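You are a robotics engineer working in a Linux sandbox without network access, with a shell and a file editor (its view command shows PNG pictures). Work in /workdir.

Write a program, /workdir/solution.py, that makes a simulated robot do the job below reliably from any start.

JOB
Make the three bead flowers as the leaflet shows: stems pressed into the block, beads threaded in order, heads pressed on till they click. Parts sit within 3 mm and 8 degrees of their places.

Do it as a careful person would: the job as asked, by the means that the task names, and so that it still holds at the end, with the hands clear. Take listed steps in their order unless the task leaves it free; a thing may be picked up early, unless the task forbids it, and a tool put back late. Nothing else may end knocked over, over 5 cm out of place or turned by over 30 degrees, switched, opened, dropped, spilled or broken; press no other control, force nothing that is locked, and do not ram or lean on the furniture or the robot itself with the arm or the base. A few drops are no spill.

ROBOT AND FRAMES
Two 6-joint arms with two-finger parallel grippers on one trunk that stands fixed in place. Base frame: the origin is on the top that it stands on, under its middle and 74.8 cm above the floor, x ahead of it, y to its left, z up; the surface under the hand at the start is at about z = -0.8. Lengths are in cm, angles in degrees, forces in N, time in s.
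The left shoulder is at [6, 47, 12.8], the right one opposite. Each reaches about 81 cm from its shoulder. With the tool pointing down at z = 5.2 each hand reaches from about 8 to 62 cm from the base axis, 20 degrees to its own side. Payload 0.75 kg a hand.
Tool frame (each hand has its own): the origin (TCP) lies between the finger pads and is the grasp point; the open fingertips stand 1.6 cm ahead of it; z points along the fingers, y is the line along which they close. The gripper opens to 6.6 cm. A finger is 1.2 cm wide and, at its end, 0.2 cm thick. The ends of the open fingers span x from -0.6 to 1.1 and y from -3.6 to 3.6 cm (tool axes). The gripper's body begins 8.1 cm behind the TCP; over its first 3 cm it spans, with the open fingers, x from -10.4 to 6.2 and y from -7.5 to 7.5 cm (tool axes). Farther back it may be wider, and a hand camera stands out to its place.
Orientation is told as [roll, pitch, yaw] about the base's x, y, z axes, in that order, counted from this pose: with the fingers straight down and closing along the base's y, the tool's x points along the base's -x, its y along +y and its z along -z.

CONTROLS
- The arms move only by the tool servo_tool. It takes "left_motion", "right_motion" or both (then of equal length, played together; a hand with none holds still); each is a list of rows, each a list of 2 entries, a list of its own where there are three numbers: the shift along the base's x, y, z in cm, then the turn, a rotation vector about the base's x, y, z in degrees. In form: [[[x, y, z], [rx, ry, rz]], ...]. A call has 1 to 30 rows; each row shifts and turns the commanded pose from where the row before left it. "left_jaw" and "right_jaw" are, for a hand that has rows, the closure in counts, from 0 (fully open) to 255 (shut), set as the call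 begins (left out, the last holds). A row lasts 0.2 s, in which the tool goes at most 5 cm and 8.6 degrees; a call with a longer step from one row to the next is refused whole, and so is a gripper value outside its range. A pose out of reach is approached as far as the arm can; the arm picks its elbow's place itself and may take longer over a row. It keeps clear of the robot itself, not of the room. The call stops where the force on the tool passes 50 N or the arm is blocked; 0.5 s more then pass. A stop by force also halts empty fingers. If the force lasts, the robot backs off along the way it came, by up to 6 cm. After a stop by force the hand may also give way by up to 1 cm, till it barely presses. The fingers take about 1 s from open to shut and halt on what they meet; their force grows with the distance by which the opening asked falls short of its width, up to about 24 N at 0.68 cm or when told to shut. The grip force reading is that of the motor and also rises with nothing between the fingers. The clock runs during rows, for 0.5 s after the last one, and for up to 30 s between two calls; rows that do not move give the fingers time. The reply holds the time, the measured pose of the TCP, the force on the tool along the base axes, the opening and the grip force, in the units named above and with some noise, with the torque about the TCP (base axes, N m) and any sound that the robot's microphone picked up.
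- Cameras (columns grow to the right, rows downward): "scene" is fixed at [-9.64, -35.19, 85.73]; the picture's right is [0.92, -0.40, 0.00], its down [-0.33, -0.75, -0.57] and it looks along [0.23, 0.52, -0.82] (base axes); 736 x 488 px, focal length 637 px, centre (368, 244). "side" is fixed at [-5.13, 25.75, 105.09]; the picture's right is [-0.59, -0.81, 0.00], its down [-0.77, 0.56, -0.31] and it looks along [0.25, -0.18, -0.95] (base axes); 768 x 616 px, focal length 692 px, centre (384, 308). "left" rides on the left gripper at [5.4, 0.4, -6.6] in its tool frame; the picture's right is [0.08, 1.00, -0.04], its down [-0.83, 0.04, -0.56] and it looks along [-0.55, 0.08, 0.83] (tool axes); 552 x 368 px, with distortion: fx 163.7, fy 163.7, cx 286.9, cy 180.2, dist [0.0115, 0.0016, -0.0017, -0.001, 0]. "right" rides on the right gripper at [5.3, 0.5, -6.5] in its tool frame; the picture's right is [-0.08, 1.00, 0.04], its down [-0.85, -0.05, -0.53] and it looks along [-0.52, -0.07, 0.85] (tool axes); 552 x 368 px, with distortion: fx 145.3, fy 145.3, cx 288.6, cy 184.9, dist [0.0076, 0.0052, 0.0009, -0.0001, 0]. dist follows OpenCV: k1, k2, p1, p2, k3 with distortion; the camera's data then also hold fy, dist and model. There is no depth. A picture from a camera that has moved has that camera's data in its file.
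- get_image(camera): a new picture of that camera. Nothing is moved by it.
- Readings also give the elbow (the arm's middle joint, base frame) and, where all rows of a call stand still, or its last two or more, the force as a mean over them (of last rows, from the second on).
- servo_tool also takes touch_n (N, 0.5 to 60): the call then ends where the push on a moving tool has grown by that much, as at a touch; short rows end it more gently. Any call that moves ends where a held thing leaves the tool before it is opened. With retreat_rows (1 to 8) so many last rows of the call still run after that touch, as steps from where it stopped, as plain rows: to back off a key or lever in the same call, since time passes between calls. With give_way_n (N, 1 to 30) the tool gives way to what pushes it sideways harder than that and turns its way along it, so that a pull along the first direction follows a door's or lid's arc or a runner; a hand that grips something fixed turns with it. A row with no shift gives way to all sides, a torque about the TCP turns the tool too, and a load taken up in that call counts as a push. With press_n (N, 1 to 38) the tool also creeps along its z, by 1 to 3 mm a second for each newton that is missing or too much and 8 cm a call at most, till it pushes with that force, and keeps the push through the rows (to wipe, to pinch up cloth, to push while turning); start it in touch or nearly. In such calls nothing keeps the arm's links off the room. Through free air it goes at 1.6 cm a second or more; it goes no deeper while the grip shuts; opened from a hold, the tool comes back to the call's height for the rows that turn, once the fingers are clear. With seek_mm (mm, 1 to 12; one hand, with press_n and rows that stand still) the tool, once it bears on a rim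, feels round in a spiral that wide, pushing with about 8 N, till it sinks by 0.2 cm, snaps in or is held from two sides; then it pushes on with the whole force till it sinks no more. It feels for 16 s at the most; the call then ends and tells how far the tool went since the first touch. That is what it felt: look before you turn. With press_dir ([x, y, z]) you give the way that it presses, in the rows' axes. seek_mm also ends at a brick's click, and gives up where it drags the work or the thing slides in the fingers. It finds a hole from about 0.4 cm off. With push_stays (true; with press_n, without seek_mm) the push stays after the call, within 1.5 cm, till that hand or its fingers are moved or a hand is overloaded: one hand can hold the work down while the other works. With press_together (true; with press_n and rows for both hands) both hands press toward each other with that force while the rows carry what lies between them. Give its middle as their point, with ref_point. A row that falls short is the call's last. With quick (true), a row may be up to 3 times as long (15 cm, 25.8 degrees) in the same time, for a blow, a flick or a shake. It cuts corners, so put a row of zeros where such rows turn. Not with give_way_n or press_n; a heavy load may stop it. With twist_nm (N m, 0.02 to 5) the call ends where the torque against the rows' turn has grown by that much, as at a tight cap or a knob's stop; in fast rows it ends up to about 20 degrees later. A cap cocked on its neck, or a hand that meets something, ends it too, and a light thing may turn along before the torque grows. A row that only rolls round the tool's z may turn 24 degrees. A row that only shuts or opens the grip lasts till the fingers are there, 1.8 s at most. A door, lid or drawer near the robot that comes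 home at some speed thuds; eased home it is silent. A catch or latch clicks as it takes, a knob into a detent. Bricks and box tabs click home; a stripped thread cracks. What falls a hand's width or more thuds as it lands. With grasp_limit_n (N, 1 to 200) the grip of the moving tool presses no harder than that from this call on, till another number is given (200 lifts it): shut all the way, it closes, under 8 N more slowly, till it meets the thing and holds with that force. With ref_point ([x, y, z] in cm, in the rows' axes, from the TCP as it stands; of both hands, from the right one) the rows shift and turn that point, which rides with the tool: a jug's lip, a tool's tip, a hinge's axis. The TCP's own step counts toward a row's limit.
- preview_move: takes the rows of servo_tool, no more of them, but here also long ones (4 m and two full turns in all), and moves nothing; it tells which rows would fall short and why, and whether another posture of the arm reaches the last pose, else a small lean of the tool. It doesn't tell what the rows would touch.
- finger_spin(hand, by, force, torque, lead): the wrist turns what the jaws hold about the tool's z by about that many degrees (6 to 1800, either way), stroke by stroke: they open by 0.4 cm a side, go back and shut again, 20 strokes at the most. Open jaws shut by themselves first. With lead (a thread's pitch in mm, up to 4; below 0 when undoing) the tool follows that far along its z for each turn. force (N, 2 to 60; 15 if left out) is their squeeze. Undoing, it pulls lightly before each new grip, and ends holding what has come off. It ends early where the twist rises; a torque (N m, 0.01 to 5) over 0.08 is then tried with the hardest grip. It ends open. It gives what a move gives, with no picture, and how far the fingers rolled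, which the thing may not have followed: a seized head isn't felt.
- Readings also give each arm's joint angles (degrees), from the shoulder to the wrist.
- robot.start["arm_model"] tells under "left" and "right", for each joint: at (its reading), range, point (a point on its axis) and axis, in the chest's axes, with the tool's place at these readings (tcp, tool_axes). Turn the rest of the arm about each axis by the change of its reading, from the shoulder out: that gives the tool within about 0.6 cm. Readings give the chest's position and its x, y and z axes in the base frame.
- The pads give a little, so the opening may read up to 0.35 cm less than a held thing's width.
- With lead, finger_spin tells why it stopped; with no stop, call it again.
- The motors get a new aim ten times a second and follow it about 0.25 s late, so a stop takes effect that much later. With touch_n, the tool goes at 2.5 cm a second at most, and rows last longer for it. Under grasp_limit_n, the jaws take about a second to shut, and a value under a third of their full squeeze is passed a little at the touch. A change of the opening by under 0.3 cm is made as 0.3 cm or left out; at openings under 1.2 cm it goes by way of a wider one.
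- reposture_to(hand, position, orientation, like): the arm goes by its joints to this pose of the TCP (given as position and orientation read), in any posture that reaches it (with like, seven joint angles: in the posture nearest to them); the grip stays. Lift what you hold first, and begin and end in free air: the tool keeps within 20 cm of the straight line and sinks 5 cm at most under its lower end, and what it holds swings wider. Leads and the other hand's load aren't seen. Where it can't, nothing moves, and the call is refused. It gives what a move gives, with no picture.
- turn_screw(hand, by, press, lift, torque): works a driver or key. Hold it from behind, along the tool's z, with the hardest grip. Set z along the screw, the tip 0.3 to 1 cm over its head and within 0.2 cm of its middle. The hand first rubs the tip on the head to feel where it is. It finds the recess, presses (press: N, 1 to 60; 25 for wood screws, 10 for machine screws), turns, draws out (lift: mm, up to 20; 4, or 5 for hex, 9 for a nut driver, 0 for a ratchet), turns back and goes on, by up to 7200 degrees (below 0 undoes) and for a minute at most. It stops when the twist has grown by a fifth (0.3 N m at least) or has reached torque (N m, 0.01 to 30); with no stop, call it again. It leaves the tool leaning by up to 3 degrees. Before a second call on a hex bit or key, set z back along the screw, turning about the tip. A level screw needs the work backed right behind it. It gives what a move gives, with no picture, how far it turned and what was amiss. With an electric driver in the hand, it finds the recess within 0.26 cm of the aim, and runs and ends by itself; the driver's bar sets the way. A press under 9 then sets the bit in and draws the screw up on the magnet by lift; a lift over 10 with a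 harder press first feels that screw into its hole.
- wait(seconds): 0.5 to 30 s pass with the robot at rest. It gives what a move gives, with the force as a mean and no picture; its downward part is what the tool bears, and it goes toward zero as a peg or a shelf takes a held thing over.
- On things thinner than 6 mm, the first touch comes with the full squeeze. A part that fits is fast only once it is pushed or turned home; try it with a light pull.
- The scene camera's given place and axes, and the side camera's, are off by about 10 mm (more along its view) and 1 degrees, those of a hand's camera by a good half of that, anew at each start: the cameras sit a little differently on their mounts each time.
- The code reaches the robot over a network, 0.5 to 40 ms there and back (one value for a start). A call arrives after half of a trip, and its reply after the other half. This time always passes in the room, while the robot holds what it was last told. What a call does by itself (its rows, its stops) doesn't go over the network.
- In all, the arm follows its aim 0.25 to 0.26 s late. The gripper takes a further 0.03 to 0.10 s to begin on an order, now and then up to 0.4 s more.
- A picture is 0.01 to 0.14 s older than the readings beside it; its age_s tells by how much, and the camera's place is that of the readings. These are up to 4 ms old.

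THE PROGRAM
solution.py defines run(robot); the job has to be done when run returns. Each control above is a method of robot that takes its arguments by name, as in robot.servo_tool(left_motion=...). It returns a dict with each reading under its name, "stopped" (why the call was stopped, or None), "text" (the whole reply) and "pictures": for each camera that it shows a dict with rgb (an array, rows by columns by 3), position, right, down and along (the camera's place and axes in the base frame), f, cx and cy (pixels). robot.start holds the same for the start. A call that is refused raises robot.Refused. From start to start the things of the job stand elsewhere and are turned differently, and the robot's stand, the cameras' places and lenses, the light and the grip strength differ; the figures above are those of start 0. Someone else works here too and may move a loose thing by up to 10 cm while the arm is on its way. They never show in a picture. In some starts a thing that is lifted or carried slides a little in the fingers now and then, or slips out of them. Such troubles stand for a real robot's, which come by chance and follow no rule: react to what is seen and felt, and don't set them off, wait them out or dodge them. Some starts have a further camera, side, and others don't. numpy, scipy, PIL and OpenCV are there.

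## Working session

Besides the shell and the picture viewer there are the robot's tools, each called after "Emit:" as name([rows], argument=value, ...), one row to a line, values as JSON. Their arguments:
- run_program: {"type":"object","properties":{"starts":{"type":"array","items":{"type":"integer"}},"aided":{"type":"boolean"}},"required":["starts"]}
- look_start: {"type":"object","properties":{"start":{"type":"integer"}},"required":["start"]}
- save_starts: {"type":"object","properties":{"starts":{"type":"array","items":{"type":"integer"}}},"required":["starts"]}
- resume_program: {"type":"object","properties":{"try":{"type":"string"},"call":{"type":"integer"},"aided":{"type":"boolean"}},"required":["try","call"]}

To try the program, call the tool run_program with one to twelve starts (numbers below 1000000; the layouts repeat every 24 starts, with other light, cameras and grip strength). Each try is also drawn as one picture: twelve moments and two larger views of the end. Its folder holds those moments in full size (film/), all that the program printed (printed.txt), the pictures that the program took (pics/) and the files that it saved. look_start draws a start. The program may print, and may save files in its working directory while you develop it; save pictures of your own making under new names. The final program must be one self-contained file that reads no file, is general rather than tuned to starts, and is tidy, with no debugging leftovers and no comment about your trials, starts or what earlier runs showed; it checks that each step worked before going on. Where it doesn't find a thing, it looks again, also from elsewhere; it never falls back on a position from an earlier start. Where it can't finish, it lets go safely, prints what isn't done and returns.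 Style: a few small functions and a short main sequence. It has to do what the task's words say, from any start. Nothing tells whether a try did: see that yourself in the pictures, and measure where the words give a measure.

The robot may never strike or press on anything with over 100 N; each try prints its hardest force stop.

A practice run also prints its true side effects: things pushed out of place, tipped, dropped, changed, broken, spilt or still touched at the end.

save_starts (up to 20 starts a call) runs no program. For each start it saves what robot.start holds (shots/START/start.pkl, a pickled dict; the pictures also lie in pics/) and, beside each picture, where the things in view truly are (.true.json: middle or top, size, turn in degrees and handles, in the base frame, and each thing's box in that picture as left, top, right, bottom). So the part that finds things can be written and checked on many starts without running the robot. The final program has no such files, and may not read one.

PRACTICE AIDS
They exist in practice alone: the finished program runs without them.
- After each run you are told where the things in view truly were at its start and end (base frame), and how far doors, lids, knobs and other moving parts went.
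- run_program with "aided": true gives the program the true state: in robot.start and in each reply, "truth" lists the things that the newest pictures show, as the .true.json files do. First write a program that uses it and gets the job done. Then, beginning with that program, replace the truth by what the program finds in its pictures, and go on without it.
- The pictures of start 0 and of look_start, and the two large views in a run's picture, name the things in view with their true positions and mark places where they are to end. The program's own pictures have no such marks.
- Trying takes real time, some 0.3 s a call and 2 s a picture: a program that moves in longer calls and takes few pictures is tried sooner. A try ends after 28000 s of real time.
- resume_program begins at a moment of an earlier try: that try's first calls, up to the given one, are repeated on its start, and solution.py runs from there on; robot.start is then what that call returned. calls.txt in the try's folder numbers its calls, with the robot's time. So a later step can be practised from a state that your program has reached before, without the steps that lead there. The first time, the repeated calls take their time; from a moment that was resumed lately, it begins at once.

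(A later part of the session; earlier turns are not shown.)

```bash
cd /workdir && cat src/a_*.py src/b_*.py src/c_*.py
```

```text
"""Builds the three bead flowers. Lengths are in cm, angles in degrees, forces in N."""
import copy
import functools
import itertools
import time
from dataclasses import dataclass, field, replace

import cv2
import numpy as np
from scipy import ndimage
from scipy.spatial.transform import Rotation

X, Y, Z = np.eye(3)
DOWN = np.diag([-1.0, 1.0, -1.0])
RANDOM = np.random.default_rng(0)


class Failed(Exception):
    """A step did not work out."""


# ---------------------------------------------------------------- geometry

def norm(v):
    return np.linalg.norm(v, axis=-1)


def unit(v):
    return v / np.maximum(norm(v), 1e-9)[..., None]


def flat(v):
    return v * [1, 1, 0]


def turn(vector):
    """Rotation matrix of a rotation vector."""
    return cv2.Rodrigues(np.radians(vector))[0]


def turn_between(start, end):
    return Rotation.from_matrix(end @ start.T).as_rotvec(degrees=True)


def angle(a, b):
    return np.degrees(np.arctan2(max((a @ a) * (b @ b) - (a @ b) ** 2, 0) ** 0.5, a @ b))


def swing(a, b):
    """The smallest rotation that takes direction a to direction b."""
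    return turn(unit(np.cross(a, b)) * angle(a, b))


def heading(v):
    return np.degrees(np.arctan2(v[1], v[0]))


def wrap(degrees, period=360):
    return (degrees + period / 2) % period - period / 2


def circle(count):
    t = np.linspace(0, 2 * np.pi, count, endpoint=False)
    return np.c_[np.cos(t), np.sin(t), 0 * t]


def lattice(*axes):
    return np.stack(np.meshgrid(*axes, indexing="ij"), -1).reshape(-1, len(axes)).astype(float)


def damped_solve(matrix, target, damping=0.06):
    return np.linalg.solve(matrix.T @ matrix + damping**2 * np.eye(matrix.shape[1]), matrix.T @ target)


@dataclass
class Pose:
    p: np.ndarray
    R: np.ndarray = field(default_factory=lambda: np.eye(3))

    def __call__(self, points):
        return self.p + np.asarray(points) @ self.R.T

    def __mul__(self, other):
        return Pose(self(other.p), self.R @ other.R)

    def __add__(self, shift):
        return Pose(self.p + shift, self.R)

    @property
    def inv(self):
        return Pose(-self.p @ self.R, self.R.T)

    @property
    def axis(self):
        return self.R[:, 2]

    def towards(self, other, share):
        return Pose(self.p + share * (other.p - self.p), turn(share * turn_between(self.R, other.R)) @ self.R)


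@dataclass(eq=False)
class Solid:
    """A box whose upright edges may be rounded."""
    pose: Pose
    half: np.ndarray
    rounding: float = 0.0

    @property
    def points(self):
        corners = lattice(*[np.linspace(-1, 1, 5)] * 3) * (self.half - self.rounding * (X + Y))
        return self.pose((corners[:, None] + self.rounding * circle(8)).reshape(-1, 3))

    def distance(self, points):
        x, y, z = np.moveaxis(abs((points - self.pose.p) @ self.pose.R) - self.half, -1, 0)
        return corner_distance(corner_distance(x + self.rounding, y + self.rounding) - self.rounding, z)


def corner_distance(a, b):
    return np.hypot(np.maximum(a, 0), np.maximum(b, 0)) + np.minimum(np.maximum(a, b), 0)


# ---------------------------------------------------------------- arms

UPPER_ARM, FOREARM, HAND = np.array([5.955, 0, 30]), 30.0, 19.98
FULL_GAP, EMPTY_GAP, FINGERTIP = 6.6, 0.2, 1.6
JOINTS = [0, 1, 3, 4, 5, 6]
STIFFNESS = np.radians([43, 265, 227, 78, 37, 10]) * 100   # N cm for each degree
FRICTION = np.array([0.35, 0.45, 0.3, 0.05, 0.1, 0.1])     # degrees by which a joint trails its aim
SAG, SAG_PER_CM = np.array([0, 0, 0.25, 0, 0.15, 0]), np.array([0, 0.025, 0, 0, 0, 0])
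ROW_LIMITS, SINK_STEP = np.array([4.5, 8.3]), 0.4
TOUCH = 8   # an upward force that friction in the joints does not explain


class Arm:
    """One arm. Poses are true poses: the calibrated joint offsets are taken into account."""
    heard = ""   # what the robot's microphone picked up since the last part was offered to a flower

    def __init__(self, robot, side):
        model = robot.start["arm_model"][side]
        self.robot, self.side = robot, side
        self.sign = model["axis"][0][2]
        self.shoulder = np.add(model["point"][1], robot.start["chest position"])
        self.limits = np.array(model["range"])[JOINTS]
        self.offsets, self.balance = np.zeros(6), np.ones(3)
        self.load = None   # the part in the fingers, placed in the tool's frame
        self.read(robot.start)
        self.forget_aim()
        self.mount = self.told_mount = self.pose.inv * camera_pose(robot.start["pictures"][side])

    def links(self, q):
        """Frames at the shoulder, the elbow, the wrist and the TCP."""
        upper = Pose(self.shoulder, turn(Z * self.sign * q[0]) @ turn(Y * q[1]))
        fore = upper * Pose(UPPER_ARM, turn(Y * q[2]))
        wrist = fore * Pose(Z * FOREARM, turn(Z * self.sign * q[3]) @ turn(Y * q[4]))
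        return upper, fore, wrist, wrist * Pose(Z * HAND, turn(Z * self.sign * q[5]))

    def tool(self, q):
        return self.links(q)[3]

    def jacobian(self, q):
        """Shift and turn of the tool for one degree of each joint."""
        upper, fore, wrist, tool = self.links(q)
        axes = np.array([self.sign * Z, upper.R[:, 1], fore.R[:, 1],
                         self.sign * fore.axis, wrist.R[:, 1], self.sign * tool.axis])
        levers = tool.p - np.array([upper.p, upper.p, fore.p, wrist.p, wrist.p, wrist.p])
        return np.c_[np.radians(np.cross(axes, levers)), axes].T

    def joints_for(self, pose, spare=1.0):
        """Joint angles for a tool pose, or None where it is out of reach."""
        reach = pose.p - HAND * pose.axis - self.shoulder
        span, upper = norm(reach), norm(UPPER_ARM)
        if not 8 < span < upper + FOREARM - 0.5 - 0.1 * spare:
            return None
        lean = angle(reach, Z) - np.degrees(np.arccos((span**2 + upper**2 - FOREARM**2) / (2 * span * upper)))
        fore = angle(reach, Z) + np.degrees(np.arccos((span**2 + FOREARM**2 - upper**2) / (2 * span * FOREARM)))
        lean -= angle(UPPER_ARM, Z)
        w = (turn(Z * heading(reach)) @ turn(Y * fore)).T @ pose.R
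        q = np.array([self.sign * heading(reach), lean, fore - lean, self.sign * heading(w[:, 2]),
                      angle(w[:, 2], Z), self.sign * heading([-w[2, 0], w[2, 1]])])
        inside = np.all((q - self.offsets > self.limits[:, 0] + spare) & (q - self.offsets < self.limits[:, 1] - spare))
        return q if inside and q[4] > 8 + spare and abs(q[3]) < 110 else None

    @property
    def joints(self):
        return self.q + self.offsets

    @property
    def pose(self):
        return self.tool(self.joints)

    def sharpened(self, q, told):
        """Rounded joint readings, made finer by the reading of the tool's pose."""
        rough, weights = self.tool(q), np.repeat([20.0, 3.0], 3)
        miss = np.r_[told.p - rough.p, turn_between(rough.R, told.R)]
        return q + damped_solve(self.jacobian(q) * weights[:, None], miss * weights, 1)

    def read(self, reply):
        def get(name):
            return np.array(reply[f"{self.side}_{name}"])
        told = Pose(get("position"), Rotation.from_euler("xyz", get("orientation"), degrees=True).as_matrix() @ DOWN)
        self.q = self.sharpened(get("joint angles")[JOINTS], told)
        self.gap, self.push = float(get("finger_gap")), get("ft_force")[2]
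        Arm.heard += str(reply.get("heard") or "")

    def forget_aim(self):
        self.aim, self.goal, self.way, self.lead = self.q, self.joints, np.zeros(6), np.zeros(6)

    def sync(self):
        """Makes the pose that the motors aim at equal to the present one, and thereby known."""
        pose = self.tool(self.q)
        self.forget_aim()
        self.read(self.robot.reposture_to(
            hand=self.side, position=pose.p.tolist(), like=np.insert(self.q, 2, 0).tolist(),
            orientation=Rotation.from_matrix(pose.R @ DOWN).as_euler("xyz", degrees=True).tolist()))

    def rows_to(self, q):
        """Rows that turn the joints evenly to q, aiming beyond it by their friction and sag."""
        self.way = np.clip(self.way + (q - self.goal) / 0.04, -1, 1)
        sag = SAG + SAG_PER_CM * norm(flat(self.links(q)[2].p - self.shoulder))
        start, self.aim, self.goal = self.aim, q - self.offsets + self.lead + FRICTION * self.way - sag, q
        count = 1
        while True:
            poses = [self.tool(between) for between in np.linspace(start, self.aim, count + 1)]
            rows = np.array([[b.p - a.p, turn_between(a.R, b.R)] for a, b in zip(poses, poses[1:])])
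            load = np.max(norm(rows) / ROW_LIMITS)
            if load <= 1:
                return rows.tolist()
            count = int(np.ceil(count * load))

    def play(self, path, gap=None):
        """Sends the joints through a list of postures; gap sets the opening of the fingers first."""
        jaw = {} if gap is None else {f"{self.side}_jaw": int(np.clip(255 * (1 - gap / FULL_GAP), 0, 255))}
        rows = [row for q in path for row in self.rows_to(q)]
        for first in range(0, len(rows), 30):
            reply = self.robot.servo_tool(**{f"{self.side}_motion": rows[first:first + 30]}, **jaw)
            self.read(reply)
            if reply["stopped"] or "would meet" in reply["text"]:
                self.forget_aim()
                raise Failed(reply["stopped"] or "the robot is in its own way")

    def grip(self, gap):
        self.play([self.goal] * 3, gap)

    def postures(self, start, end, step):
        """Joint angles along a straight line of the tool; None for those out of reach."""
        count = int(max(norm(end.p - start.p), norm(turn_between(start.R, end.R)) / 2) / step) + 1
        return [self.joints_for(start.towards(end, (i + 1) / count), 0) for i in range(count)]

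    def reachable(self, path):
        if any(q is None for q in path):
            raise Failed(f"out of the {self.side} arm's reach")
        return path

    def line(self, pose, step=3.0):
        self.play(self.reachable(self.postures(self.tool(self.goal), pose, step)))

    def steer(self, point, goal, gain=0.7):
        """Learns by how much a point of the tool misses its place. The wrist, which sticks least, mends it sideways."""
        pose, jacobian = self.pose, self.jacobian(self.joints)
        miss = np.clip(goal(point) - pose(point), -0.7, 0.7) * gain
        moves = jacobian[:3] + np.cross(np.radians(jacobian[3:].T), pose.R @ point).T
        self.lead = self.lead + damped_solve(jacobian, [0, 0, 0.7 * miss[2], 0, 0, 0])
        self.lead[3:5] += damped_solve(moves[:2, 3:5], miss[:2])

    def sink(self, pose, point):
        """Comes down onto a pose in short steps, so that no joint sticks or reverses, and steers on the way."""
        for left in range(4, -1, -1):
            self.line(pose + left * SINK_STEP * Z, 2)
            if self.push > TOUCH or not left:
                break
            self.steer(point, self.tool(self.goal))
        if self.pose.p[2] > pose.p[2] + 1.2:
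            raise Failed("something is in the hand's way")

    def probe(self, pose, depth):
        """Goes gently down from a pose, and tells how far the tool got before something resisted."""
        idle = self.push
        DEV["probe"] = []  #DEV
        for step in np.arange(0.1, depth, 0.3):
            self.line(pose + -step * Z)
            DEV["probe"].append(f"{self.pose.p[2] - pose.p[2]:.2f}/{self.push - idle:.0f}")  #DEV
            if self.push - idle > 4.5:
                say("      probe", *DEV["probe"])  #DEV
                return pose.p[2] - self.pose.p[2]
        say("      probe", *DEV["probe"])  #DEV
        return np.inf

    def press(self, pose, force):
        """Bends the soft joints just so far that the tool pushes straight down through a pose with that force."""
        pose += Z * (self.pose.p - pose.p)
        self.steer(FINGERTIP * Z, pose)
        q = self.reachable([self.joints_for(pose, 0)])[0]
        q = q + np.degrees(self.jacobian(q)[2] * -force) / STIFFNESS
        self.play(np.linspace(self.goal, q, 3)[1:])


def tool_pose(position, yaw, tilt):
    """The tool with its camera looking towards the yaw and its fingers tilted that way from straight down."""
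    return Pose(np.array(position, float), turn(Z * yaw) @ turn(-Y * tilt) @ DOWN)


def camera_pose(picture):
    axes = np.stack([picture[name] for name in ("right", "down", "along")], 1)
    return Pose(np.array(picture["position"], float), Rotation.from_matrix(axes).as_matrix())


# ---------------------------------------------------------------- pictures

CHROMA_AXES = unit(np.array([[1, -1, 0], [1, 1, -2]])).T.astype(np.float32)
FINGER_GREY = np.array([1.09, 1.0, 0.93])
EDGE_BIAS = 0.5   # pixels by which blur may make all outlines look wider or narrower
# Hue, usual saturation and hue tolerance in log-chroma space.
COLOURS = {"green": (146, 0.42, 45), "teal": (-151, 0.45, 35), "blue": (-112, 0.45, 35), "purple": (-55, 0.38, 38),
           "pink": (-4, 0.24, 45), "red": (37, 0.9, 38), "orange": (63, 0.7, 35), "yellow": (85, 0.85, 28),
           "olive": (122, 0.38, 48), "brown": (50, 0.45, 40), "wood": (65, 0.4, 60)}


class View:
    """A hand camera's picture and the place that it was taken from."""

    def __init__(self, picture, arm):
        self.rgb, self.arm, self.gap = picture["rgb"], arm, arm.gap
        self.size = np.array(self.rgb.shape[1::-1])
        self.focal = np.array([picture["f"], picture.get("fy", picture["f"])])
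        self.middle = np.array([picture["cx"], picture["cy"]]) - 0.5
        self.dist = np.array(picture.get("dist", np.zeros(5)))
        self.q = arm.sharpened(arm.q, camera_pose(picture) * arm.told_mount.inv)
        self.follow_arm()

    def follow_arm(self):
        """Applies the arm's calibration to the camera's place and colours, and masks the fingers."""
        self.tool = self.arm.tool(self.q + self.arm.offsets)
        self.pose = self.tool * self.arm.mount
        self.colours = self.balanced(self.rgb)
        self.hidden = np.zeros(self.rgb.shape[:2], np.uint8)
        for piece in finger_pieces(self.gap):
            self.hide(self.tool(piece))

    def balanced(self, rgb):
        return np.minimum(rgb * self.arm.balance, 255).astype(np.float32)

    def hide(self, points):
        """Masks a convex thing."""
        points = points[(points - self.pose.p) @ self.pose.axis > 0.2]
        if len(points):
            pixels = self.project(points).astype(np.float32)
            cv2.fillConvexPoly(self.hidden, np.round(8 * cv2.convexHull(pixels)).astype(np.int32), 1, shift=3)

    def hide_load(self):
        if self.arm.load:
            self.hide(self.tool(self.arm.load.pose(self.arm.load.points)))

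    def in_hand(self):
        """The view as if it had ridden along with the hand since, like the part that the hand holds."""
        view = copy.copy(self)
        view.pose = self.arm.pose * self.arm.mount
        return view

    def project(self, points):
        local = (np.asarray(points) - self.pose.p) @ self.pose.R
        xy = local[..., :2] / np.maximum(local[..., 2:], 0.2)
        k1, k2, p1, p2 = self.dist[:4]
        x, y = np.clip(xy[..., 0], -3, 3), np.clip(xy[..., 1], -3, 3)
        r2 = np.minimum(x * x + y * y, 1.1 * np.sum((self.size / 2 / self.focal) ** 2))
        skew = np.stack([2 * p1 * x * y + p2 * (r2 + 2 * x * x), p1 * (r2 + 2 * y * y) + 2 * p2 * x * y], -1)
        return (xy * (1 + k1 * r2 + k2 * r2 * r2)[..., None] + skew) * self.focal + self.middle

    def local_rays(self, pixels):
        matrix = np.r_[np.c_[np.diag(self.focal), self.middle], [Z]]
        xy = cv2.undistortPoints(np.array(pixels, float).reshape(-1, 1, 2), matrix, self.dist)[:, 0]
        return unit(np.c_[xy, np.ones(len(xy))])

    def shows(self, pixels):
        return sample(self.hidden, pixels, outside=1) == 0

    def zoom(self, points):
        """Pixels for each cm at these points."""
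        return self.focal[0] / norm(points - self.pose.p)


def look(arm):
    """Takes a picture once the hand has come to rest."""
    time.sleep(0.4)
    return View(arm.robot.get_image(camera=arm.side)["pictures"][arm.side], arm)


def finger_pieces(gap):
    """Convex pieces of both fingers in the tool frame."""
    sections = [(1.6, -0.2, 0.9, 0.2), (-1.5, -0.9, 1.6, 1.4), (-3.6, -2.0, 2.2, 2.6), (-6.8, -2.4, 2.2, 2.6)]
    return [np.array([[x, side * (gap / 2 + y), z] for z, *xs, thick in pair for x in xs for y in (0, thick)])
            for side in (-1, 1) for pair in zip(sections, sections[1:])]


def sample(image, pixels, outside=0):
    """Interpolated image values at an array of pixel positions."""
    shape = pixels.shape[:-1]
    where = pixels.astype(np.float32).reshape(-1, shape[-1] if shape else 1, 2)
    values = cv2.remap(image, where, None, cv2.INTER_LINEAR, borderValue=outside)
    return values.reshape(shape + image.shape[2:])


def logs(rgb):
    return np.log(rgb + 8)


def likeness(rgb, colour):
    """How well pixels match a colour: 0 is not at all, 1 is fully."""
    chroma = logs(rgb) @ CHROMA_AXES
    if colour == "white":
        return np.clip(1.4 - norm(chroma) / 0.16, 0, 1)
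    hue, saturation, tolerance = COLOURS[colour]
    along, across = np.moveaxis(chroma @ turn(Z * hue)[:2, :2].astype(np.float32), -1, 0)
    off = np.degrees(np.arctan2(across, along)) / tolerance
    return np.clip(along / saturation, 0, 1.2) * np.clip(1 - off**2, 0, 1)


# ---------------------------------------------------------------- fitting outlines

@dataclass
class Piece:
    """A convex piece of a thing. A mark lies on the other pieces and faces one way; a hole is a colourless mark."""
    points: np.ndarray
    colour: str = None
    faces: np.ndarray = None


def trace(view, pieces):
    """For each visible (pose, piece): its index, points along its outline, their pixels and outward normals.

    Later pieces hide earlier ones, and pieces of one colour merge.
    """
    loops = []
    for index, (pose, piece) in enumerate(pieces):
        if piece.faces is None or angle(pose.R @ piece.faces, view.pose.p - pose(piece.points[0])) < 72:
            pixels = view.project(pose(piece.points))
            loop = cv2.convexHull(pixels.astype(np.float32), returnPoints=False)[:, 0]
            steps = np.diff(pixels[np.r_[loop, loop[0]]], axis=0)
            loops.append((index, pose, piece, loop, pixels[loop], norm(steps), unit(steps)[:, ::-1] * [1, -1]))
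    for index, pose, piece, loop, _, lengths, normals in loops:
        way = np.r_[0, np.cumsum(lengths + lengths.mean())]
        spots = np.linspace(0, way[-1], int(np.clip(lengths.sum() / 2, 14, 160)), endpoint=False)
        points = np.stack([np.interp(spots, way, column) for column in piece.points[np.r_[loop, loop[0]]].T], 1)
        pixels = view.project(pose(points))
        normals = normals[np.minimum(np.searchsorted(way, spots, "right"), len(loop)) - 1]
        seen = view.shows(pixels + 1.5 * normals)
        for other, _, cover, _, corners, _, sides in loops:
            merged = other < index and piece.faces is None and piece.colour == cover.colour
            if cover.faces is None and (other > index or merged):
                seen &= np.max((pixels + normals) @ sides.T - np.sum(corners * sides, 1), 1) > 0
        if seen.sum() >= 3:
            yield index, points[seen], pixels[seen], normals[seen]


def edges(view, pixels, normals, colour, reach):
    """For each normal the way to the likeliest edge of a piece, its strength and how well its colour fits (0 to 1)."""
    steps = np.arange(-round(2 * reach) - 6, round(2 * reach) + 7) / 2
    lines = pixels[:, None] + normals[:, None] * steps[:, None]
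    beside = normals[:, None, ::-1] * [0.8, -0.8]
    profile = np.mean([sample(view.rgb, lines + k * beside) for k in (-1, 0, 1)], 0, np.float32)
    slope = ndimage.gaussian_filter1d(profile, 1.3, axis=1, order=1)
    steep = np.hypot(slope.mean(2), 1.5 * norm(slope @ CHROMA_AXES))
    profile = ndimage.uniform_filter1d(profile, 3, axis=1)
    change = np.roll(logs(profile), -3, 1) - np.roll(logs(profile), 3, 1)
    fits, contrast = np.maximum(change.mean(2), 0), 0
    if colour:
        like = likeness(view.balanced(profile), colour)
        inside, outside = np.maximum(np.roll(like, 3, 1), np.roll(like, 6, 1)), np.roll(like, -3, 1)
        contrast = np.hypot(change.mean(2), norm(change @ CHROMA_AXES))
        fits = np.maximum(inside - outside, 0) + inside * contrast * (1.5 if colour == "white" else 0.7)
        contrast = contrast * (outside < inside + 0.1)
    peak = (steep >= np.roll(steep, 1, 1)) & (steep > np.roll(steep, -1, 1)) & (abs(steps) <= reach) & view.shows(lines)
    strength, fits = np.tanh(2.5 * fits + 0.6 * contrast) * peak, np.minimum(5 * fits, 1) * peak
    rows, best = np.arange(len(pixels)), np.argmax(strength * np.exp(-(steps / reach) ** 2), 1)
    a, b, c = steep[rows, best - 1], steep[rows, best], steep[rows, best + 1]
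    ways = steps[best] + np.clip(0.25 * (a - c) / np.minimum(a - 2 * b + c, -1e-6), -0.3, 0.3)
    return ways, strength[rows, best], fits[rows, best]


def fit(views, model, spread, reach=0.5):
    """Fits outlines to the edges in some views.

    model(x) lists (pose, piece) pairs for the unknowns x, which are expected within spread of zero.
    Returns x and, for each piece, how many of its outline's points lie on an edge and how many are in sight.
    """
    spread = np.array(spread, float)
    x = np.zeros(len(spread))
    counts = np.zeros((2, len(model(x))))
    for shrink in (1, 1, 0.7, 0.45, 0.25, 0.1, 0.1):
        pieces, nudged, rows = model(x), [model(x + nudge) for nudge in np.diag(0.01 * spread)], []
        for view in views:
            for index, points, pixels, normals in trace(view, pieces):
                span = np.clip(shrink * reach * view.zoom(pieces[index][0](points.mean(0))), 1.5, 40)
                moved = view.project([other[index][0](points) for other in nudged])
                rows.append((100 * np.sum((moved - pixels) * normals, 2).T,
                             *edges(view, pixels, normals, pieces[index][1].colour, span),
                             np.full(len(points), span), np.full(len(points), index)))
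        if not rows:
            return x, 0 * counts
        slopes, misses, strengths, fits, reaches, owners = map(np.concatenate, zip(*rows))
        slopes = np.c_[slopes, np.full(len(slopes), EDGE_BIAS)]
        step, weights = np.zeros(len(x) + 1), strengths / reaches
        for _ in range(4):
            step = np.linalg.lstsq(np.r_[slopes * weights[:, None], np.eye(len(step))],
                                   np.r_[misses * weights, -x / spread, 0], rcond=None)[0]
            weights = strengths / reaches / np.sqrt(1 + (4 * (misses - slopes @ step) / reaches) ** 2)
        x = x + step[:-1] * spread
        hits = (abs(misses - slopes @ step) < 1.1) * fits
        counts = np.array([np.bincount(owners, w, counts.shape[1]) for w in (hits, None)], float)
    return x, counts


def lathe(profile, count=24):
    """Points of a solid of revolution with the given (radius, height) profile."""
    return np.concatenate([radius * circle(count) + height * Z for radius, height in profile])


# ---------------------------------------------------------------- calibration

class Matches:
    """Spots that show in two pictures each: the two views and the two rays in their cameras' axes."""

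    def __init__(self, views):
        self.views, found = views, []
        features = [self.features(view) for view in views]
        for (i, (rays_i, looks_i)), (j, (rays_j, looks_j)) in itertools.combinations(enumerate(features), 2):
            if min(len(rays_i), len(rays_j)) < 2:
                continue
            apart = np.sqrt(np.maximum(2 - 2 * looks_i @ looks_j.T, 0))
            best, two = apart.argmin(1), np.partition(apart, 1, axis=1)
            sure = (two[:, 0] < 0.75 * two[:, 1]) & (apart.argmin(0)[best] == np.arange(len(best)))
            found += [((i, j), (rays_i[k], rays_j[best[k]])) for k in np.flatnonzero(sure)]
        self.pairs, self.rays = map(np.array, zip(*found))

    @staticmethod
    def features(view):
        sift = cv2.SIFT_create(contrastThreshold=0.015, enable_precise_upscale=True)
        spots, looks = sift.detectAndCompute(cv2.cvtColor(view.rgb, cv2.COLOR_RGB2GRAY),
                                             1 - cv2.dilate(view.hidden, np.ones((11, 11))))
        small = [i for i, spot in enumerate(spots) if spot.size < 12]
        if not small:
            return [], []
        return view.local_rays([spots[i].pt for i in small]), np.sqrt(looks / looks.sum(1, keepdims=True))[small]

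    def lines(self, cameras):
        origins = np.array([camera.p for camera in cameras])[self.pairs]
        rays = np.einsum("nkij,nkj->nki", np.array([camera.R for camera in cameras])[self.pairs], self.rays)
        return origins[:, 0], origins[:, 1], rays[:, 0], rays[:, 1]

    def misses(self, cameras):
        """Angles by which the two rays of each match pass each other."""
        a, b, u, v = self.lines(cameras)
        base = unit(a - b)
        return np.degrees(np.sum(np.cross(u, v) * base, 1) / np.hypot(norm(np.cross(u, base)), norm(np.cross(v, base))))

    def points(self):
        """The places of the spots whose rays meet clearly."""
        cameras = [view.pose for view in self.views]
        a, b, u, v = self.lines(cameras)
        normal = np.cross(u, v)
        depth = np.sum(np.cross(b - a, v) * normal, 1) / np.sum(normal * normal, 1)
        return (a + depth[:, None] * u)[(abs(self.misses(cameras)) < 0.15) & (norm(normal) > 0.15) & (depth > 10)]


def calibrate(arms, matches):
    """Finds the joint offsets and camera mounts with which the rays of all matches meet."""
    spread = np.tile(np.repeat([2.0, 1.5, 3.0, 0.5, 0.5], [1, 2, 3, 3, 3]), len(arms))

    def misses(x):
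        for arm, own in zip(arms, np.split(x * spread, len(arms))):
            arm.offsets, arm.mount = own[:6], Pose(arm.told_mount.p + own[6:9], turn(own[9:]) @ arm.told_mount.R)
        return matches.misses([view.arm.tool(view.q + view.arm.offsets) * view.arm.mount for view in matches.views])

    x, eye = np.zeros(len(spread)), np.eye(len(spread))
    for scale in (4, 3, 2, 1.2, 0.7, 0.4, 0.25, 0.15, 0.15, 0.15):
        miss, step = misses(x), np.zeros(len(x))
        slopes = np.stack([(misses(x + 1e-3 * nudge) - miss) / 1e-3 for nudge in eye], 1)
        for _ in range(4):
            weights = 1 / (1 + ((miss + slopes @ step) / scale) ** 2) / scale
            step = -np.linalg.lstsq(np.r_[slopes * weights[:, None], eye], np.r_[miss * weights, x], rcond=None)[0]
        x = x + step
    if np.sum(abs(misses(x)) < 0.15) < max(100, 0.1 * len(miss)):
        raise Failed("the hand cameras' pictures do not fit together")
    for arm in arms:
        balance_colours(arm, [view for view in matches.views if view.arm is arm])
    for view in matches.views:
        view.follow_arm()


def balance_colours(arm, views):
    """Takes a camera's colour cast from its grey fingers."""
    pixels = np.median([view.rgb[views[0].hidden > 0] for view in views], 0)
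    gains = FINGER_GREY / pixels[pixels.sum(1) <= np.percentile(pixels.sum(1), 60)].mean(0)
    arm.balance = gains / gains.min()
```

```bash
cd /workdir && cat src/d_*.py src/e_*.py
```

```text
# ---------------------------------------------------------------- the kit

STEMS = {"yellow": (9.07, 3), "green": (13.7, 5), "orange": (12.55, 4)}   # length, and beads that fit on it
BEADS = {"green": ("round", 3), "purple": ("cube", 2), "teal": ("barrel", 1), "pink": ("round", 2),
         "orange": ("disc", 2), "yellow": ("barrel", 1), "white": ("round", 1)}
BLOCK, RING_SPACING, STEM_DEPTH, HEAD_DEPTH = np.array([22, 8, 3.2]), 7.0, 2.2, 1.2


@dataclass(eq=False)
class Part:
    """A part of the kit. Its frame lies in the middle of its foot, with z up along its hole."""
    sort: str
    colour: str
    pieces: list
    waist: float            # height at which it is gripped
    leans: tuple = (0,)     # leans at which it can rest, the usual one first
    sides: int = 0          # faces or petals; 0 for a round part
    pose: Pose = None       # None while its place is unknown

    def __post_init__(self):
        self.points = np.concatenate([piece.points for piece in self.pieces])
        self.radius, self.height = norm(flat(self.points)).max(), self.points[:, 2].max()

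    def __str__(self):
        return f"{self.colour} {self.sort}"

    @property
    def middle(self):
        return self.pose(self.waist * Z)

    @property
    def base(self):
        """The place on the ground under its middle."""
        return flat(self.middle) + Z * self.pose(self.points)[:, 2].min()

    @property
    def upright(self):
        return angle(self.pose.axis, Z) < 20

    @property
    def solid(self):
        half = np.array([self.radius, self.radius, self.height / 2])
        return Solid(self.pose * Pose(half * Z), half, self.radius)

    @property
    def flipped(self):
        return self.at(self.pose * Pose(Z * self.height, DOWN))

    def laid(self, place, rotation):
        """The part as it touches the ground with its middle over a place."""
        return self.at(Pose(place - flat(rotation[:, 2]) * self.waist - Z * np.min(self.points @ rotation[2]), rotation))

    def resting(self, place, leans):
        """The ways in which the part can rest at a place with some leans."""
        yaws = np.arange(0, 360, 15 if self.sort == "stem" else 45)
        spins = np.arange(3) * 120 / self.sides if self.sides else [0]
        return [self.laid(place, turn(Z * yaw) @ turn(Y * lean) @ turn(Z * 180 / (self.sides or 0.5)))
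                for lean in leans for yaw in (yaws if lean % 180 else spins)]

    def at(self, pose):
        return replace(self, pose=pose)

    def scaled(self, scale):
        pieces = [replace(piece, points=scale * piece.points) for piece in self.pieces]
        return replace(self, pieces=pieces, waist=scale * self.waist)


def bead(colour, form):
    radius, end, half, *leans = {"round": (1.2, 0.62, 1.03, 47, 76), "disc": (1.5, 1.4, 0.57),
                                 "barrel": (0.98, 0.74, 1.3, 83), "cube": (1.38, 1.38, 1.0, 90)}[form]
    profile = [(np.sqrt(radius**2 - (radius**2 - end**2) * t * t), half * (1 + t)) for t in np.linspace(-1, 1, 7)]
    sides = 4 if form == "cube" else 0
    holes = [Piece(lathe([(0.43, half + way * half)], 16), None, way * Z) for way in (1, -1)]
    return Part("bead", colour, [Piece(lathe(profile, sides or 24), colour)] + holes, half, (0, *leans), sides)


def blossom(colour, petals, spread, width, low, high):
    plate = [lathe([(width, low), (width, high)], 16) + spread * way for way in circle(petals)]
    plate.append(lathe([(spread, low), (spread, high)]))
    eye = lathe([(0.78, high), (0.73, high + 0.28), (0.4, high + 0.43), (0, high + 0.48)])
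    pieces = on_socket([Piece(points, colour) for points in plate] + [Piece(eye, "yellow", Z)])
    return Part("head", colour, pieces, (low + high) / 2, (0, 49, 90, 180), petals)


def rod(colour, radius, low, high):
    return Piece(lathe([(radius - 0.1, low), (radius, low + 0.4), (radius, high - 0.1), (radius - 0.05, high)], 16), colour)


def on_socket(pieces):
    return [Piece(lathe([(0.98, 0), (0.92, 1.45)]), "green"), *pieces, Piece(lathe([(0.98, 0)]), "green", -Z)]


def kit():
    cup = lathe([(0.9, 1.45), (1.25, 1.7), (1.53, 2.2), (1.65, 3), (1.56, 3.75), (1.38, 4.62)])
    parts = [Part("stem", colour, [rod(colour.replace("green", "olive"), 0.28, 0, length)], length - 2, (90, 72))
             for colour, (length, _) in STEMS.items()]
    parts += [Part("head", "red", on_socket([Piece(cup, "red")]), 3.0, (78, 0, 180)),
              blossom("blue", 5, 1.3, 0.97, 1.45, 2.4), blossom("white", 9, 1.77, 0.51, 1.4, 2.25)]
    return parts + [bead(colour, form) for colour, (form, count) in BEADS.items() for _ in range(count)]


def ring(colour, scale):
    """A coloured ring on the block and the hole in it."""
    return [Piece(1.8 * scale * circle(32), colour, Z), Piece(0.41 * scale * circle(16), None, Z)]


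def nudged(pose, x, pivot):
    """A pose shifted by x[:3] and turned by x[3:] about a point of its own."""
    return Pose(pose(pivot) + x[:3], turn(x[3:6]) @ pose.R) * Pose(-pivot)


def share(counts):
    """The share of some outlines that lies on edges."""
    return counts[0].sum() / (counts[1].sum() + 8)


def measure(views, part, reach, spread):
    """The pose of a part that lies within reach of where it is thought to be, and how well its pieces show there.

    spread tells by how much it may be shifted along x, y, z and tipped about x, y.
    """
    def model(x):
        return list(itertools.product([nudged(part.pose, x, part.waist * Z)], part.pieces))
    x, counts = fit(views, model, [*spread, 15 if part.sides or not part.upright else 0.01], reach)
    return nudged(part.pose, x, part.waist * Z), counts


def certainty(part, counts):
    """How well a part shows: the mean share of its outlines of each colour, and of its holes, that lies on edges.

    Holes that are out of sight count as a faint match.
    """
    colours = np.array([piece.colour or "" for piece in part.pieces])
    groups = [counts[:, colours == colour] for colour in set(colours) if colour]
    shares = [share(group) for group in groups if group[1].sum() > 0.08 * counts[1].sum()] or [0]
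    hits, points = counts[:, colours == ""].sum(1)
    return np.mean(shares + [(hits + 6) / (points + 20)] * ("" in colours))


def surest(found):
    return max(found, key=lambda item: item[1])


def locate(views, part, reach, rise=0.3):
    """The pose of a part that may be off by reach and rise, and how certain it is. A standing stem has its end in a hole."""
    lean = 0.5 if part.upright else 2
    if part.sort == "stem" and part.upright:
        part, lean = replace(part, pieces=[rod(part.pieces[0].colour, part.radius, 4.2, part.height)]), 1.5
    pose, counts = measure(views, part, reach, [reach, reach, rise, lean, lean])
    return pose, certainty(part, counts)


# ---------------------------------------------------------------- maps of the table

CELL = 0.25


def grid(xs, ys):
    return np.stack(np.meshgrid(np.arange(*xs, CELL), np.arange(*ys, CELL), 0, indexing="ij"), -1)[:, :, 0]


TABLE = grid((-8, 74), (-32, 72))


def mosaic(views, places, facing=Z, sharpness=6, images=None):
    """The colours at some places, mostly from the views that look straight at them; grey where none does."""
    total, weight = 0 if images else 1e-3, 1e-5
    for view, image in zip(views, images or [view.colours for view in views]):
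        pixels = view.project(places)
        clear = sample(cv2.erode(1 - view.hidden, np.ones((9, 9)), borderValue=0), pixels)
        worth = clear * np.maximum(unit(view.pose.p - places) @ facing, 0) ** sharpness
        total, weight = total + sample(image, pixels) * worth[..., None], weight + worth
    return (total / weight[..., None]).astype(np.float32)


def annulus(inner, outer):
    steps = np.arange(-int(outer / CELL), int(outer / CELL) + 1) * CELL
    radii = np.hypot(*np.meshgrid(steps, steps))
    return ((radii >= inner) & (radii <= outer)).astype(np.uint8)


def around(image, inner, outer):
    """The mean of a map over a ring round each cell."""
    return cv2.filter2D(image, -1, annulus(inner, outer) / annulus(inner, outer).sum())


def spot(image, radius, colour):
    """By how much round spots of this radius and colour stand out in a mosaic."""
    like = likeness(image, colour)
    return np.maximum(around(like, 0, 0.8 * radius) - 0.8 * around(like, 1.3 * radius + 0.1, 1.3 * radius + 0.5), 0)


def hole(image):
    """By how much each cell of a mosaic is darker than all of a small ring round it."""
    light = around(logs(image).mean(2), 0, 0.3)
    return np.tanh(np.maximum(cv2.erode(light, annulus(0.55, 0.76)) - light, 0) / 0.2)


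def value_at(image, places):
    return sample(image, (places - TABLE[0, 0])[..., 1::-1] / CELL)


def peaks(score, count):
    """The places and values of a map's highest peaks."""
    tops = (score == cv2.dilate(score, np.ones((11, 11)))) & (score > 0)
    best = np.argsort(-score[tops])[:count]
    return list(zip(TABLE[tops][best], score[tops][best]))


def nearest_views(views, place, count=5):
    """The nearest views of a place, all from one hand."""
    showing = [view for view in views if view.shows(view.project(place + circle(6))).all()]
    showing = sorted(showing, key=lambda view: norm(view.pose.p - place))[:count + 2]
    return max(([view for view in showing if view.arm is other.arm] for other in showing), key=len, default=[])[:count]


# ---------------------------------------------------------------- the leaflet

def leaflet_plane(points):
    """A frame at the foot of the leaning plane that holds most points: x to the right, y up the sheet."""
    a, b, c = points[RANDOM.integers(len(points), size=(3, 500))]
    normals = unit(np.cross(b - a, c - a))
    near = abs(normals @ points.T - np.sum(normals * a, 1)[:, None]) < 0.6
    points = points[near[np.argmax(near.sum(1) * (abs(normals[:, 0]) > 0.5))]]
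    middle = points.mean(0)
    normal = np.linalg.svd(points - middle, full_matrices=False)[2][2]
    normal = -np.sign(normal[0]) * normal
    right = unit(np.cross(Z, normal))
    up = np.cross(normal, right)
    return Pose(middle - up * middle[2] / up[2], np.stack([right, up, normal], 1))


class Leaflet:
    """The leaflet seen flat, measured by the brown block drawn on it. It and the sheet beside it stand before a wall."""

    def __init__(self, views, points):
        points = points[(points[:, 2] > 3.5) & (norm(points) < 110)]
        self.pose = leaflet_plane(points[points[:, 1] > -15])
        self.page = grid((-25, 38), (0, 35))
        image = mosaic(views, self.pose(self.page), self.pose.axis, 3)
        paper = np.median(image[norm(self.page - [5, 14, 0]) < 11], 0)
        self.image = image * paper.mean() / paper
        brown = (likeness(self.image, "brown") > 0.3) & (self.image.mean(2) < 0.75 * paper.mean())
        labels, count = ndimage.label(ndimage.binary_opening(brown & (abs(self.page[..., 1] - 3.5) < 2.5), np.ones((24, 6))))
        if not count:
            raise Failed("the leaflet was not found")
        block = self.page[labels == 1 + np.argmax(np.bincount(labels.ravel())[1:])]
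        self.corner, width = np.array([block[:, 0].min(), np.percentile(block[:, 1], 97)]), np.ptp(block[:, 0])
        self.zoom = width / BLOCK[0]
        spans = [(*self.corner[0] + width * np.array([-0.44, 1.05]), 0)]
        beside = [(x, z) for x, _, z in self.pose.inv(points) if x > spans[0][1] + 12 and abs(z) < 8]
        if len(beside) > 5:
            left = np.percentile(beside, 2, axis=0)[0]
            spans.append((left - 4, left + 45, np.median(beside, 0)[1]))
        self.spans = spans  #DEV
        self.sheets = [Solid(self.pose * Pose(np.array([(left + right) / 2, 0.52 * width, forth - 8])),
                             np.array([(right - left) / 2, 0.54 * width, 8])) for left, right, forth in spans]

    def read(self, parts):
        """For each stem the beads and the head that the drawing shows on it: the best matching use of all parts."""
        likes = {part.colour: np.sqrt(likeness(self.image, part.colour)) for part in parts}

        def match(part, column, below):
            height = sum(other.height + 0.12 for other in below) + part.waist + 0.25
            spots = lattice([-0.7, 0, 0.7], np.linspace(-0.6, 0.6, 4) * min(part.waist, 1)) + [4 + 7 * column, height]
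            cells = (self.corner + self.zoom * spots - self.page[0, 0, :2]) / CELL
            return sample(likes[part.colour], cells[:, ::-1]).mean()

        beams = [(0, [])]
        for column, (_, count) in enumerate(STEMS.values()):
            for level, sort in enumerate(["bead"] * count + ["head"]):
                beams = [(score + match(part, column, used[len(used) - level:]), used + [part]) for score, used in beams
                         for part in {p.colour: p for p in parts if p.sort == sort and p not in used}.values()]
                beams = sorted(beams, key=lambda beam: -beam[0])[:60]
        self.scores = beams[0][0], beams[1][0]  #DEV
        if beams[0][0] < beams[1][0] + 0.08:
            raise Failed("the leaflet could not be read")
        order = iter(beams[0][1])
        return [[stem] + list(itertools.islice(order, STEMS[stem.colour][1] + 1)) for stem in parts[:3]]
```

```bash
cd /workdir && cat src/f_*.py
```

```text
# ---------------------------------------------------------------- the scene

RACK = np.array([20.5, 6.5, 3.0])
USUAL_TABLE = -0.5
SURE, FAINT = 0.4, 0.25   # the share of an outline that must show to find a part, and to know it again


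@dataclass(eq=False)
class Flower:
    parts: list          # stem, beads, head
    scale: float
    foot: Pose           # the middle of its ring on the block
    done: int = 0        # how many of the parts are mounted
    firm: bool = True    # false till the last of them has clicked or, if it is a bead, has been seen in its place

    @property
    def last(self):
        return self.parts[self.done - 1]

    @property
    def to_do(self):
        return self.parts[self.done - (not self.firm):]

    def seat(self, index):
        """How far above the ring the foot of one of its parts belongs."""
        return {"stem": -STEM_DEPTH * self.scale, "bead": sum(part.height for part in self.parts[1:index]),
                "head": self.parts[0].height - (STEM_DEPTH + HEAD_DEPTH) * self.scale}[self.parts[index].sort]

    @property
    def mouth(self):
        """How far above the ring the next part meets the flower."""
        return self.parts[0].height + self.seat(0) if self.done else 0.0

    @property
    def depth(self):
        """How far the hand takes the next part beyond the mouth. A bead slides the rest."""
        part, whole = self.parts[self.done], self.mouth - self.seat(self.done)
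        return max(2.5, whole - 4.5) if part.sort == "bead" else whole

    def stand(self, foot):
        self.foot = foot
        for index, part in enumerate(self.parts[:self.done]):
            part.pose = foot * Pose(Z * self.seat(index), turn(Z * heading((foot.inv * part.pose).R[:, 0])))

    def add(self, pose, firm):
        self.parts[self.done].pose, self.done, self.firm = pose, self.done + 1, firm
        self.stand(self.foot)

    def undo(self):
        self.last.pose, self.done, self.firm = None, self.done - 1, True

    def column(self):
        """The ring and all that surely is mounted on it, as one upright thing."""
        stem, count = self.parts[0], len(self.parts) - len(self.to_do)
        pieces = ring(stem.colour, self.scale)
        for part in self.parts[1:count][-2:]:
            pieces += [Piece((self.foot.inv * part.pose)(p.points), p.colour) for p in part.pieces if p.faces is None]
        if 0 < count < len(self.parts):
            pieces.append(rod(stem.colour, stem.radius, sum(part.height for part in self.parts[1:count]), self.mouth))
        return Part("flower", stem.colour, pieces, self.mouth, pose=Pose(self.foot.p, swing(self.foot.axis, Z) @ self.foot.R))

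    def map(self, views):
        """How much each place looks like the flower's ring, beads and head."""
        levels = [(part.middle, part.radius, part.colour) for part in self.parts[1:self.done]]
        return np.mean([spot(mosaic(views, TABLE + Z * middle, sharpness=3), radius, colour)
                        for middle, radius, colour in levels + [(self.foot.p, 1.8, self.parts[0].colour)]], 0)


def find_block(views, flowers, stretch):
    """The pose of the block's top, with x from the first ring to the last, and by how much it is larger than thought."""
    first, second, third = (flower.map(views) + 0.02 for flower in flowers)
    spacing, columns = RING_SPACING * flowers[0].scale, [flower.column().pieces for flower in flowers]
    guesses = []
    for place, score in peaks(second, 30):
        scores = score * value_at(first, place - spacing * circle(120)) * value_at(third, place + spacing * circle(120))
        guesses.append((scores.max(), Pose(place + Z * flowers[1].foot.p, turn(Z * 3.0 * scores.argmax()))))

    def model(x):
        top = Pose(guess.p + x[:3], turn(Z * x[3]) @ guess.R * (1 + x[4]))
        return [(top * Pose(X * spacing * (i - 1)), piece) for i, pieces in enumerate(columns) for piece in pieces]
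    for _, guess in sorted(guesses, key=lambda item: -item[0])[:5]:
        x, counts = fit(nearest_views(views, guess.p, 8), model, [1, 1, 0.6, 5, stretch], 1.0)
        say("   block", share(counts))  #DEV
        if share(counts) > FAINT:
            return Pose(guess.p + x[:3], turn(Z * x[3]) @ guess.R), 1 + x[4]
    raise Failed("the block was not found")


class Scene:
    """What is known of the things on the table."""

    def __init__(self, views, points):
        self.leaflet = Leaflet(views, points)
        orders, foot = self.leaflet.read(kit()), Pose(Z * (USUAL_TABLE + BLOCK[2]))
        self.block, self.scale = find_block(views, [Flower(parts, 1, foot) for parts in orders], 0.06)
        self.table = self.block.p[2] - BLOCK[2] * self.scale
        self.flowers = [Flower([part.scaled(self.scale) for part in parts], self.scale, self.block) for parts in orders]
        self.rack = self.first_views = None
        self.survey(views)
        self.first_views = views
        self.walls = self.find_walls(views)
        self.clutter = self.find_clutter(mosaic(views, TABLE + Z * (self.table + 1.5)))

    @property
    def parts(self):
        return [part for flower in self.flowers for part in flower.parts]

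    @property
    def loose(self):
        return [part for flower in self.flowers for part in flower.parts[flower.done:]]

    @property
    def to_do(self):
        """The parts that are still to be mounted, in the order of the leaflet's steps and from low flowers to high ones."""
        parts = [part for flower in sorted(self.flowers, key=lambda flower: flower.parts[0].height) for part in flower.to_do]
        return sorted(parts, key=lambda part: ("stem", "bead", "head").index(part.sort))

    @property
    def stands(self):
        half = BLOCK * self.scale / 2
        return [Solid(self.block + -half * Z, half, 2)] + ([self.rack] if self.rack else [])

    def flower_of(self, part):
        return next(flower for flower in self.flowers if part in flower.parts)

    def solids(self, but=None):
        return [part.solid for part in self.parts if part.pose is not None and part is not but]

    def neighbours(self, part):
        """The loose beads and heads close to a part, the nearest first."""
        gaps = {other: part.solid.distance(other.middle) - other.radius
                for other in self.loose if other.pose and other.sort != "stem" and other is not part}
        return [other for other in sorted(gaps, key=gaps.get) if gaps[other] < 3]

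    def ground(self, places):
        """The places on the table, the block or the rack under some points."""
        height = np.full(places.shape[:-1], self.table)
        for stand in self.stands:
            height[stand.distance(flat(places) + stand.pose.p * Z) < 0] = stand.pose.p[2] + stand.half[2]
        return flat(places) + height[..., None] * Z

    def survey(self, views, held=None):
        """Finds the block and all loose parts in views from above, first where they were and then anywhere."""
        for view in views:
            view.hide_load()
            for sheet in self.leaflet.sheets:
                view.hide(sheet.pose(lattice(np.linspace(-1, 1, 9), np.linspace(-0.7, 1, 9), [1]) * sheet.half))
        self.block = find_block(views, self.flowers, 0.001)[0]
        for index, flower in enumerate(self.flowers):
            flower.stand(self.block * Pose(X * RING_SPACING * self.scale * (index - 1)))
        for part in self.loose:
            pose, shown = match(views, [part]) if part.pose else (None, 0)
            part.pose = pose if shown > SURE else None
        for part in sorted(self.loose, key=lambda part: (-part.height if part.sort != "bead" else part.colour == "white")):
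            if part.pose is None and part is not held:
                part.pose = self.choose(views, (self.stem_guesses if part.sort == "stem" else self.guesses)(part, views))
        self.rack = self.find_rack() or self.rack
        if not self.rack:
            raise Failed("the stems were not found")

    def stem_guesses(self, stem, views):
        """A stem stands in the rack, unless it fell."""
        yield [([stem.at(Pose(flat(place) + Z * (self.table + 0.6)))], score)
               for place, score in self.likely(standing_map, views, stem, self.table)]
        if self.rack:
            yield [(replace(stem, waist=stem.height / 2).resting(place, stem.leans), score)
                   for place, score in self.likely(lying_map, views, stem, self.ground(TABLE))]

    def guesses(self, part, views):
        """A bead or a head is on the table in its usual way, unless it fell."""
        for level, usual in itertools.product((self.table, self.block.p[2]), (True, False)):
            leans, odds = (part.leans[:1], 1.75) if usual else (part.leans, 1)
            yield [(part.resting(place, leans), odds * score)
                   for place, score in self.likely(part_map, views, part, level, usual) if abs(place[2] - level) < 1]

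    def likely(self, chart, views, *what):
        """The highest free peaks of a map. What was there at the first look counts for less."""
        before = cv2.dilate(chart(self.first_views, *what), np.ones((5, 5))) if self.first_views else 0
        now = chart(views, *what)
        places = [(self.ground(place), score) for place, score in peaks(now - 0.7 * np.minimum(now, before), 50)]
        return [(place, score) for place, score in places
                if self.is_free(place + 1.5 * Z) and all(norm(flat(place - view.arm.shoulder)) > 12 for view in views)][:12]

    def is_free(self, point):
        return all(solid.distance(point) > 0.3 for solid in self.solids() + self.leaflet.sheets)

    def choose(self, views, rounds):
        """Tries a part's outline at the peaks of its maps till one fits well, and gives the pose where both agree best."""
        best, chosen, clear = 0.07, None, False
        for candidates in rounds:
            for guesses, score in candidates:
                pose, shown = match(views, guesses) if 0.7 * score > best else (None, 0)
                if shown > 0.3: say("  ", guesses[0], pose.p, angle(pose.axis, Z), shown, float(score))  #DEV
                if shown > SURE and shown**3 * score > best and self.is_free(guesses[0].at(pose).middle):
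                    best, chosen, clear = shown**3 * score, pose, shown > 0.6
            if clear and best > 0.15:
                break
        return chosen

    def find_rack(self):
        """The rack, while all three stems stand in it."""
        feet = [part.pose(Z) for part in self.loose if part.sort == "stem" and part.pose and part.upright]
        if len(feet) < len(STEMS):
            return None
        a, b = max(itertools.combinations(feet, 2), key=lambda pair: norm(pair[0] - pair[1]))
        half = RACK * self.scale / 2
        return Solid(Pose(flat(a + b) / 2 + Z * (self.table + half[2]), turn(Z * heading(b - a))), half)

    def find_wall(self, views, yaw):
        """The wall in some direction, at the wooden table's edge beyond all things, and how clearly that edge shows."""
        frame = Pose(flat(self.leaflet.pose.p) + Z * self.table, turn(Z * yaw))
        things = np.array([thing.pose.p for thing in self.stands + self.solids()])
        places = grid(frame.inv(things)[:, 0].max(initial=15) + np.array([-0.5, 19]), (-40, 45))
        wood = likeness(mosaic(views, frame(places)), "wood")
        drop = np.percentile(wood[:-4] - wood[4:], range(40, 91, 5), axis=1).mean(0)
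        edge = places[2 + np.argmax(drop) if drop.max() > 0.03 else -1, 0, 0]
        return Solid(frame * Pose(X * (edge + 20.3)), np.array([20, 200, 200])), drop.max()

    def find_walls(self, views):
        """The walls to the left of the leaflet and behind it."""
        left = surest(self.find_wall(views, heading(-self.leaflet.pose.R[:, 0]) + off) for off in range(-5, 6))[0]
        return [self.find_wall(views, heading(left.pose.R[:, 0]) - 90)[0], left]

    def find_clutter(self, image):
        """Low posts on the coloured things that are no part of the kit."""
        usual = cv2.medianBlur(image.astype(np.uint8), 45).astype(np.float32)
        coloured = norm((logs(image) - logs(usual)) @ CHROMA_AXES) > 0.17
        places = TABLE[::6, ::6][coloured[::6, ::6]] + Z * (self.table + 1.1)
        for thing in self.stands + self.leaflet.sheets + self.solids():
            places = places[thing.distance(places) > 1.5]
        return [Solid(Pose(place), np.array([1.3, 1.3, 1.1]), 1.3) for place in places]


def match(views, guesses):
    """The best fitting pose of a part, from some guesses at one place, and how certain it is."""
    def attempt(guess, reach):
        found, sure = locate(views, guess, reach)
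        hovering = abs(part.at(found).base - part.base)[2]
        return found, sure - 0.3 * max(hovering - 0.9, 0)

    part = guesses[0]
    views = nearest_views(views, part.pose(Z * min(part.height, 7)))
    pose, shown = surest(attempt(guess, 0.9) for guess in guesses)
    for change in RANDOM.normal(0, [0.3, 0.3, 0.6, 0, 0, 15], (8, 6)):
        if 0.2 < shown < 0.7:
            pose, shown = surest([(pose, shown), attempt(part.at(nudged(pose, change, part.waist * Z)), 0.7)])
    return pose, shown


def thin_lines(stem, views):
    """Pictures that keep only thin lines of a stem's colour."""
    lines = [cv2.morphologyEx(likeness(view.colours, stem.pieces[0].colour), cv2.MORPH_TOPHAT, np.ones((13, 13)))
             for view in views]
    return [cv2.merge([cv2.dilate(line, np.ones((3, 3)))] * 2) for line in lines]


def standing_map(views, stem, table):
    """How much each place looks like a stem that stands in the rack."""
    lines = thin_lines(stem, views)
    layers = [mosaic(views, TABLE + Z * (table + height), sharpness=1, images=lines)[..., 0]
              for height in np.linspace(RACK[2] + 0.6, stem.height, 4)]
    return np.mean(np.sqrt(layers), 0) ** 2


def lying_map(views, stem, ground):
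    """How much each place looks like the middle of a stem that lies on the ground."""
    layer = np.sqrt(mosaic(views, ground + Z * stem.radius, images=thin_lines(stem, views))[..., 0])
    spots = circle(72)[:36, None] * np.linspace(-0.48, 0.48, 11)[:, None] * stem.height
    return np.max([np.mean([value_at(layer, TABLE + offset) for offset in line], 0) for line in spots], 0) ** 2


@functools.lru_cache(32)
def top_view(views, height):
    return mosaic(views, TABLE + Z * height, sharpness=4)


def part_map(views, part, level, usual):
    """How much each place at a level looks like a bead or a head to a hand that came near it."""
    maps = []
    for arm in {view.arm for view in views}:
        own = tuple(view for view in views if view.arm is arm)
        side, top = (top_view(own, level + min((1.1, 2.0, 2.6), key=lambda layer: abs(layer - height)))
                     for height in (min(part.waist, 2), part.height))
        nearness = np.clip(1.8 - np.min([norm(flat(TABLE - view.pose.p)) for view in own], 0) / 35, 0, 1)
        maps.append(nearness * (upright_look(part, side, top) if usual and not part.leans[0] else any_look(part, side)))
    return np.max(maps, 0)


def any_look(part, side):
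    if part.colour != "white":
        return spot(side, 0.95 * part.radius, part.colour)
    light = logs(side).mean(2)
    bright = around(light, 0, 0.8 * part.radius) - around(light, part.radius, part.radius + 0.6)
    marks = [spot(side, 0.9, piece.colour) for piece in part.pieces if piece.colour and piece.faces is not None]
    return np.max([np.tanh(5 * abs(bright)) * around(likeness(side, "white"), 0, 0.8 * part.radius), *marks], 0)


def upright_look(part, side, top):
    if part.sort == "head":
        return spot(top, 0.8, "yellow") * around(likeness(top, part.colour), 1.2, 1.9)
    if part.colour == "white":
        return hole(top) * around(likeness(top, "white") * top.mean(2) / 255, 0.5, 1.0)
    body = any_look(part, side)
    return (cv2.dilate(body, np.ones((5, 5))) + 0.2) * hole(top) + 0.2 * body
```

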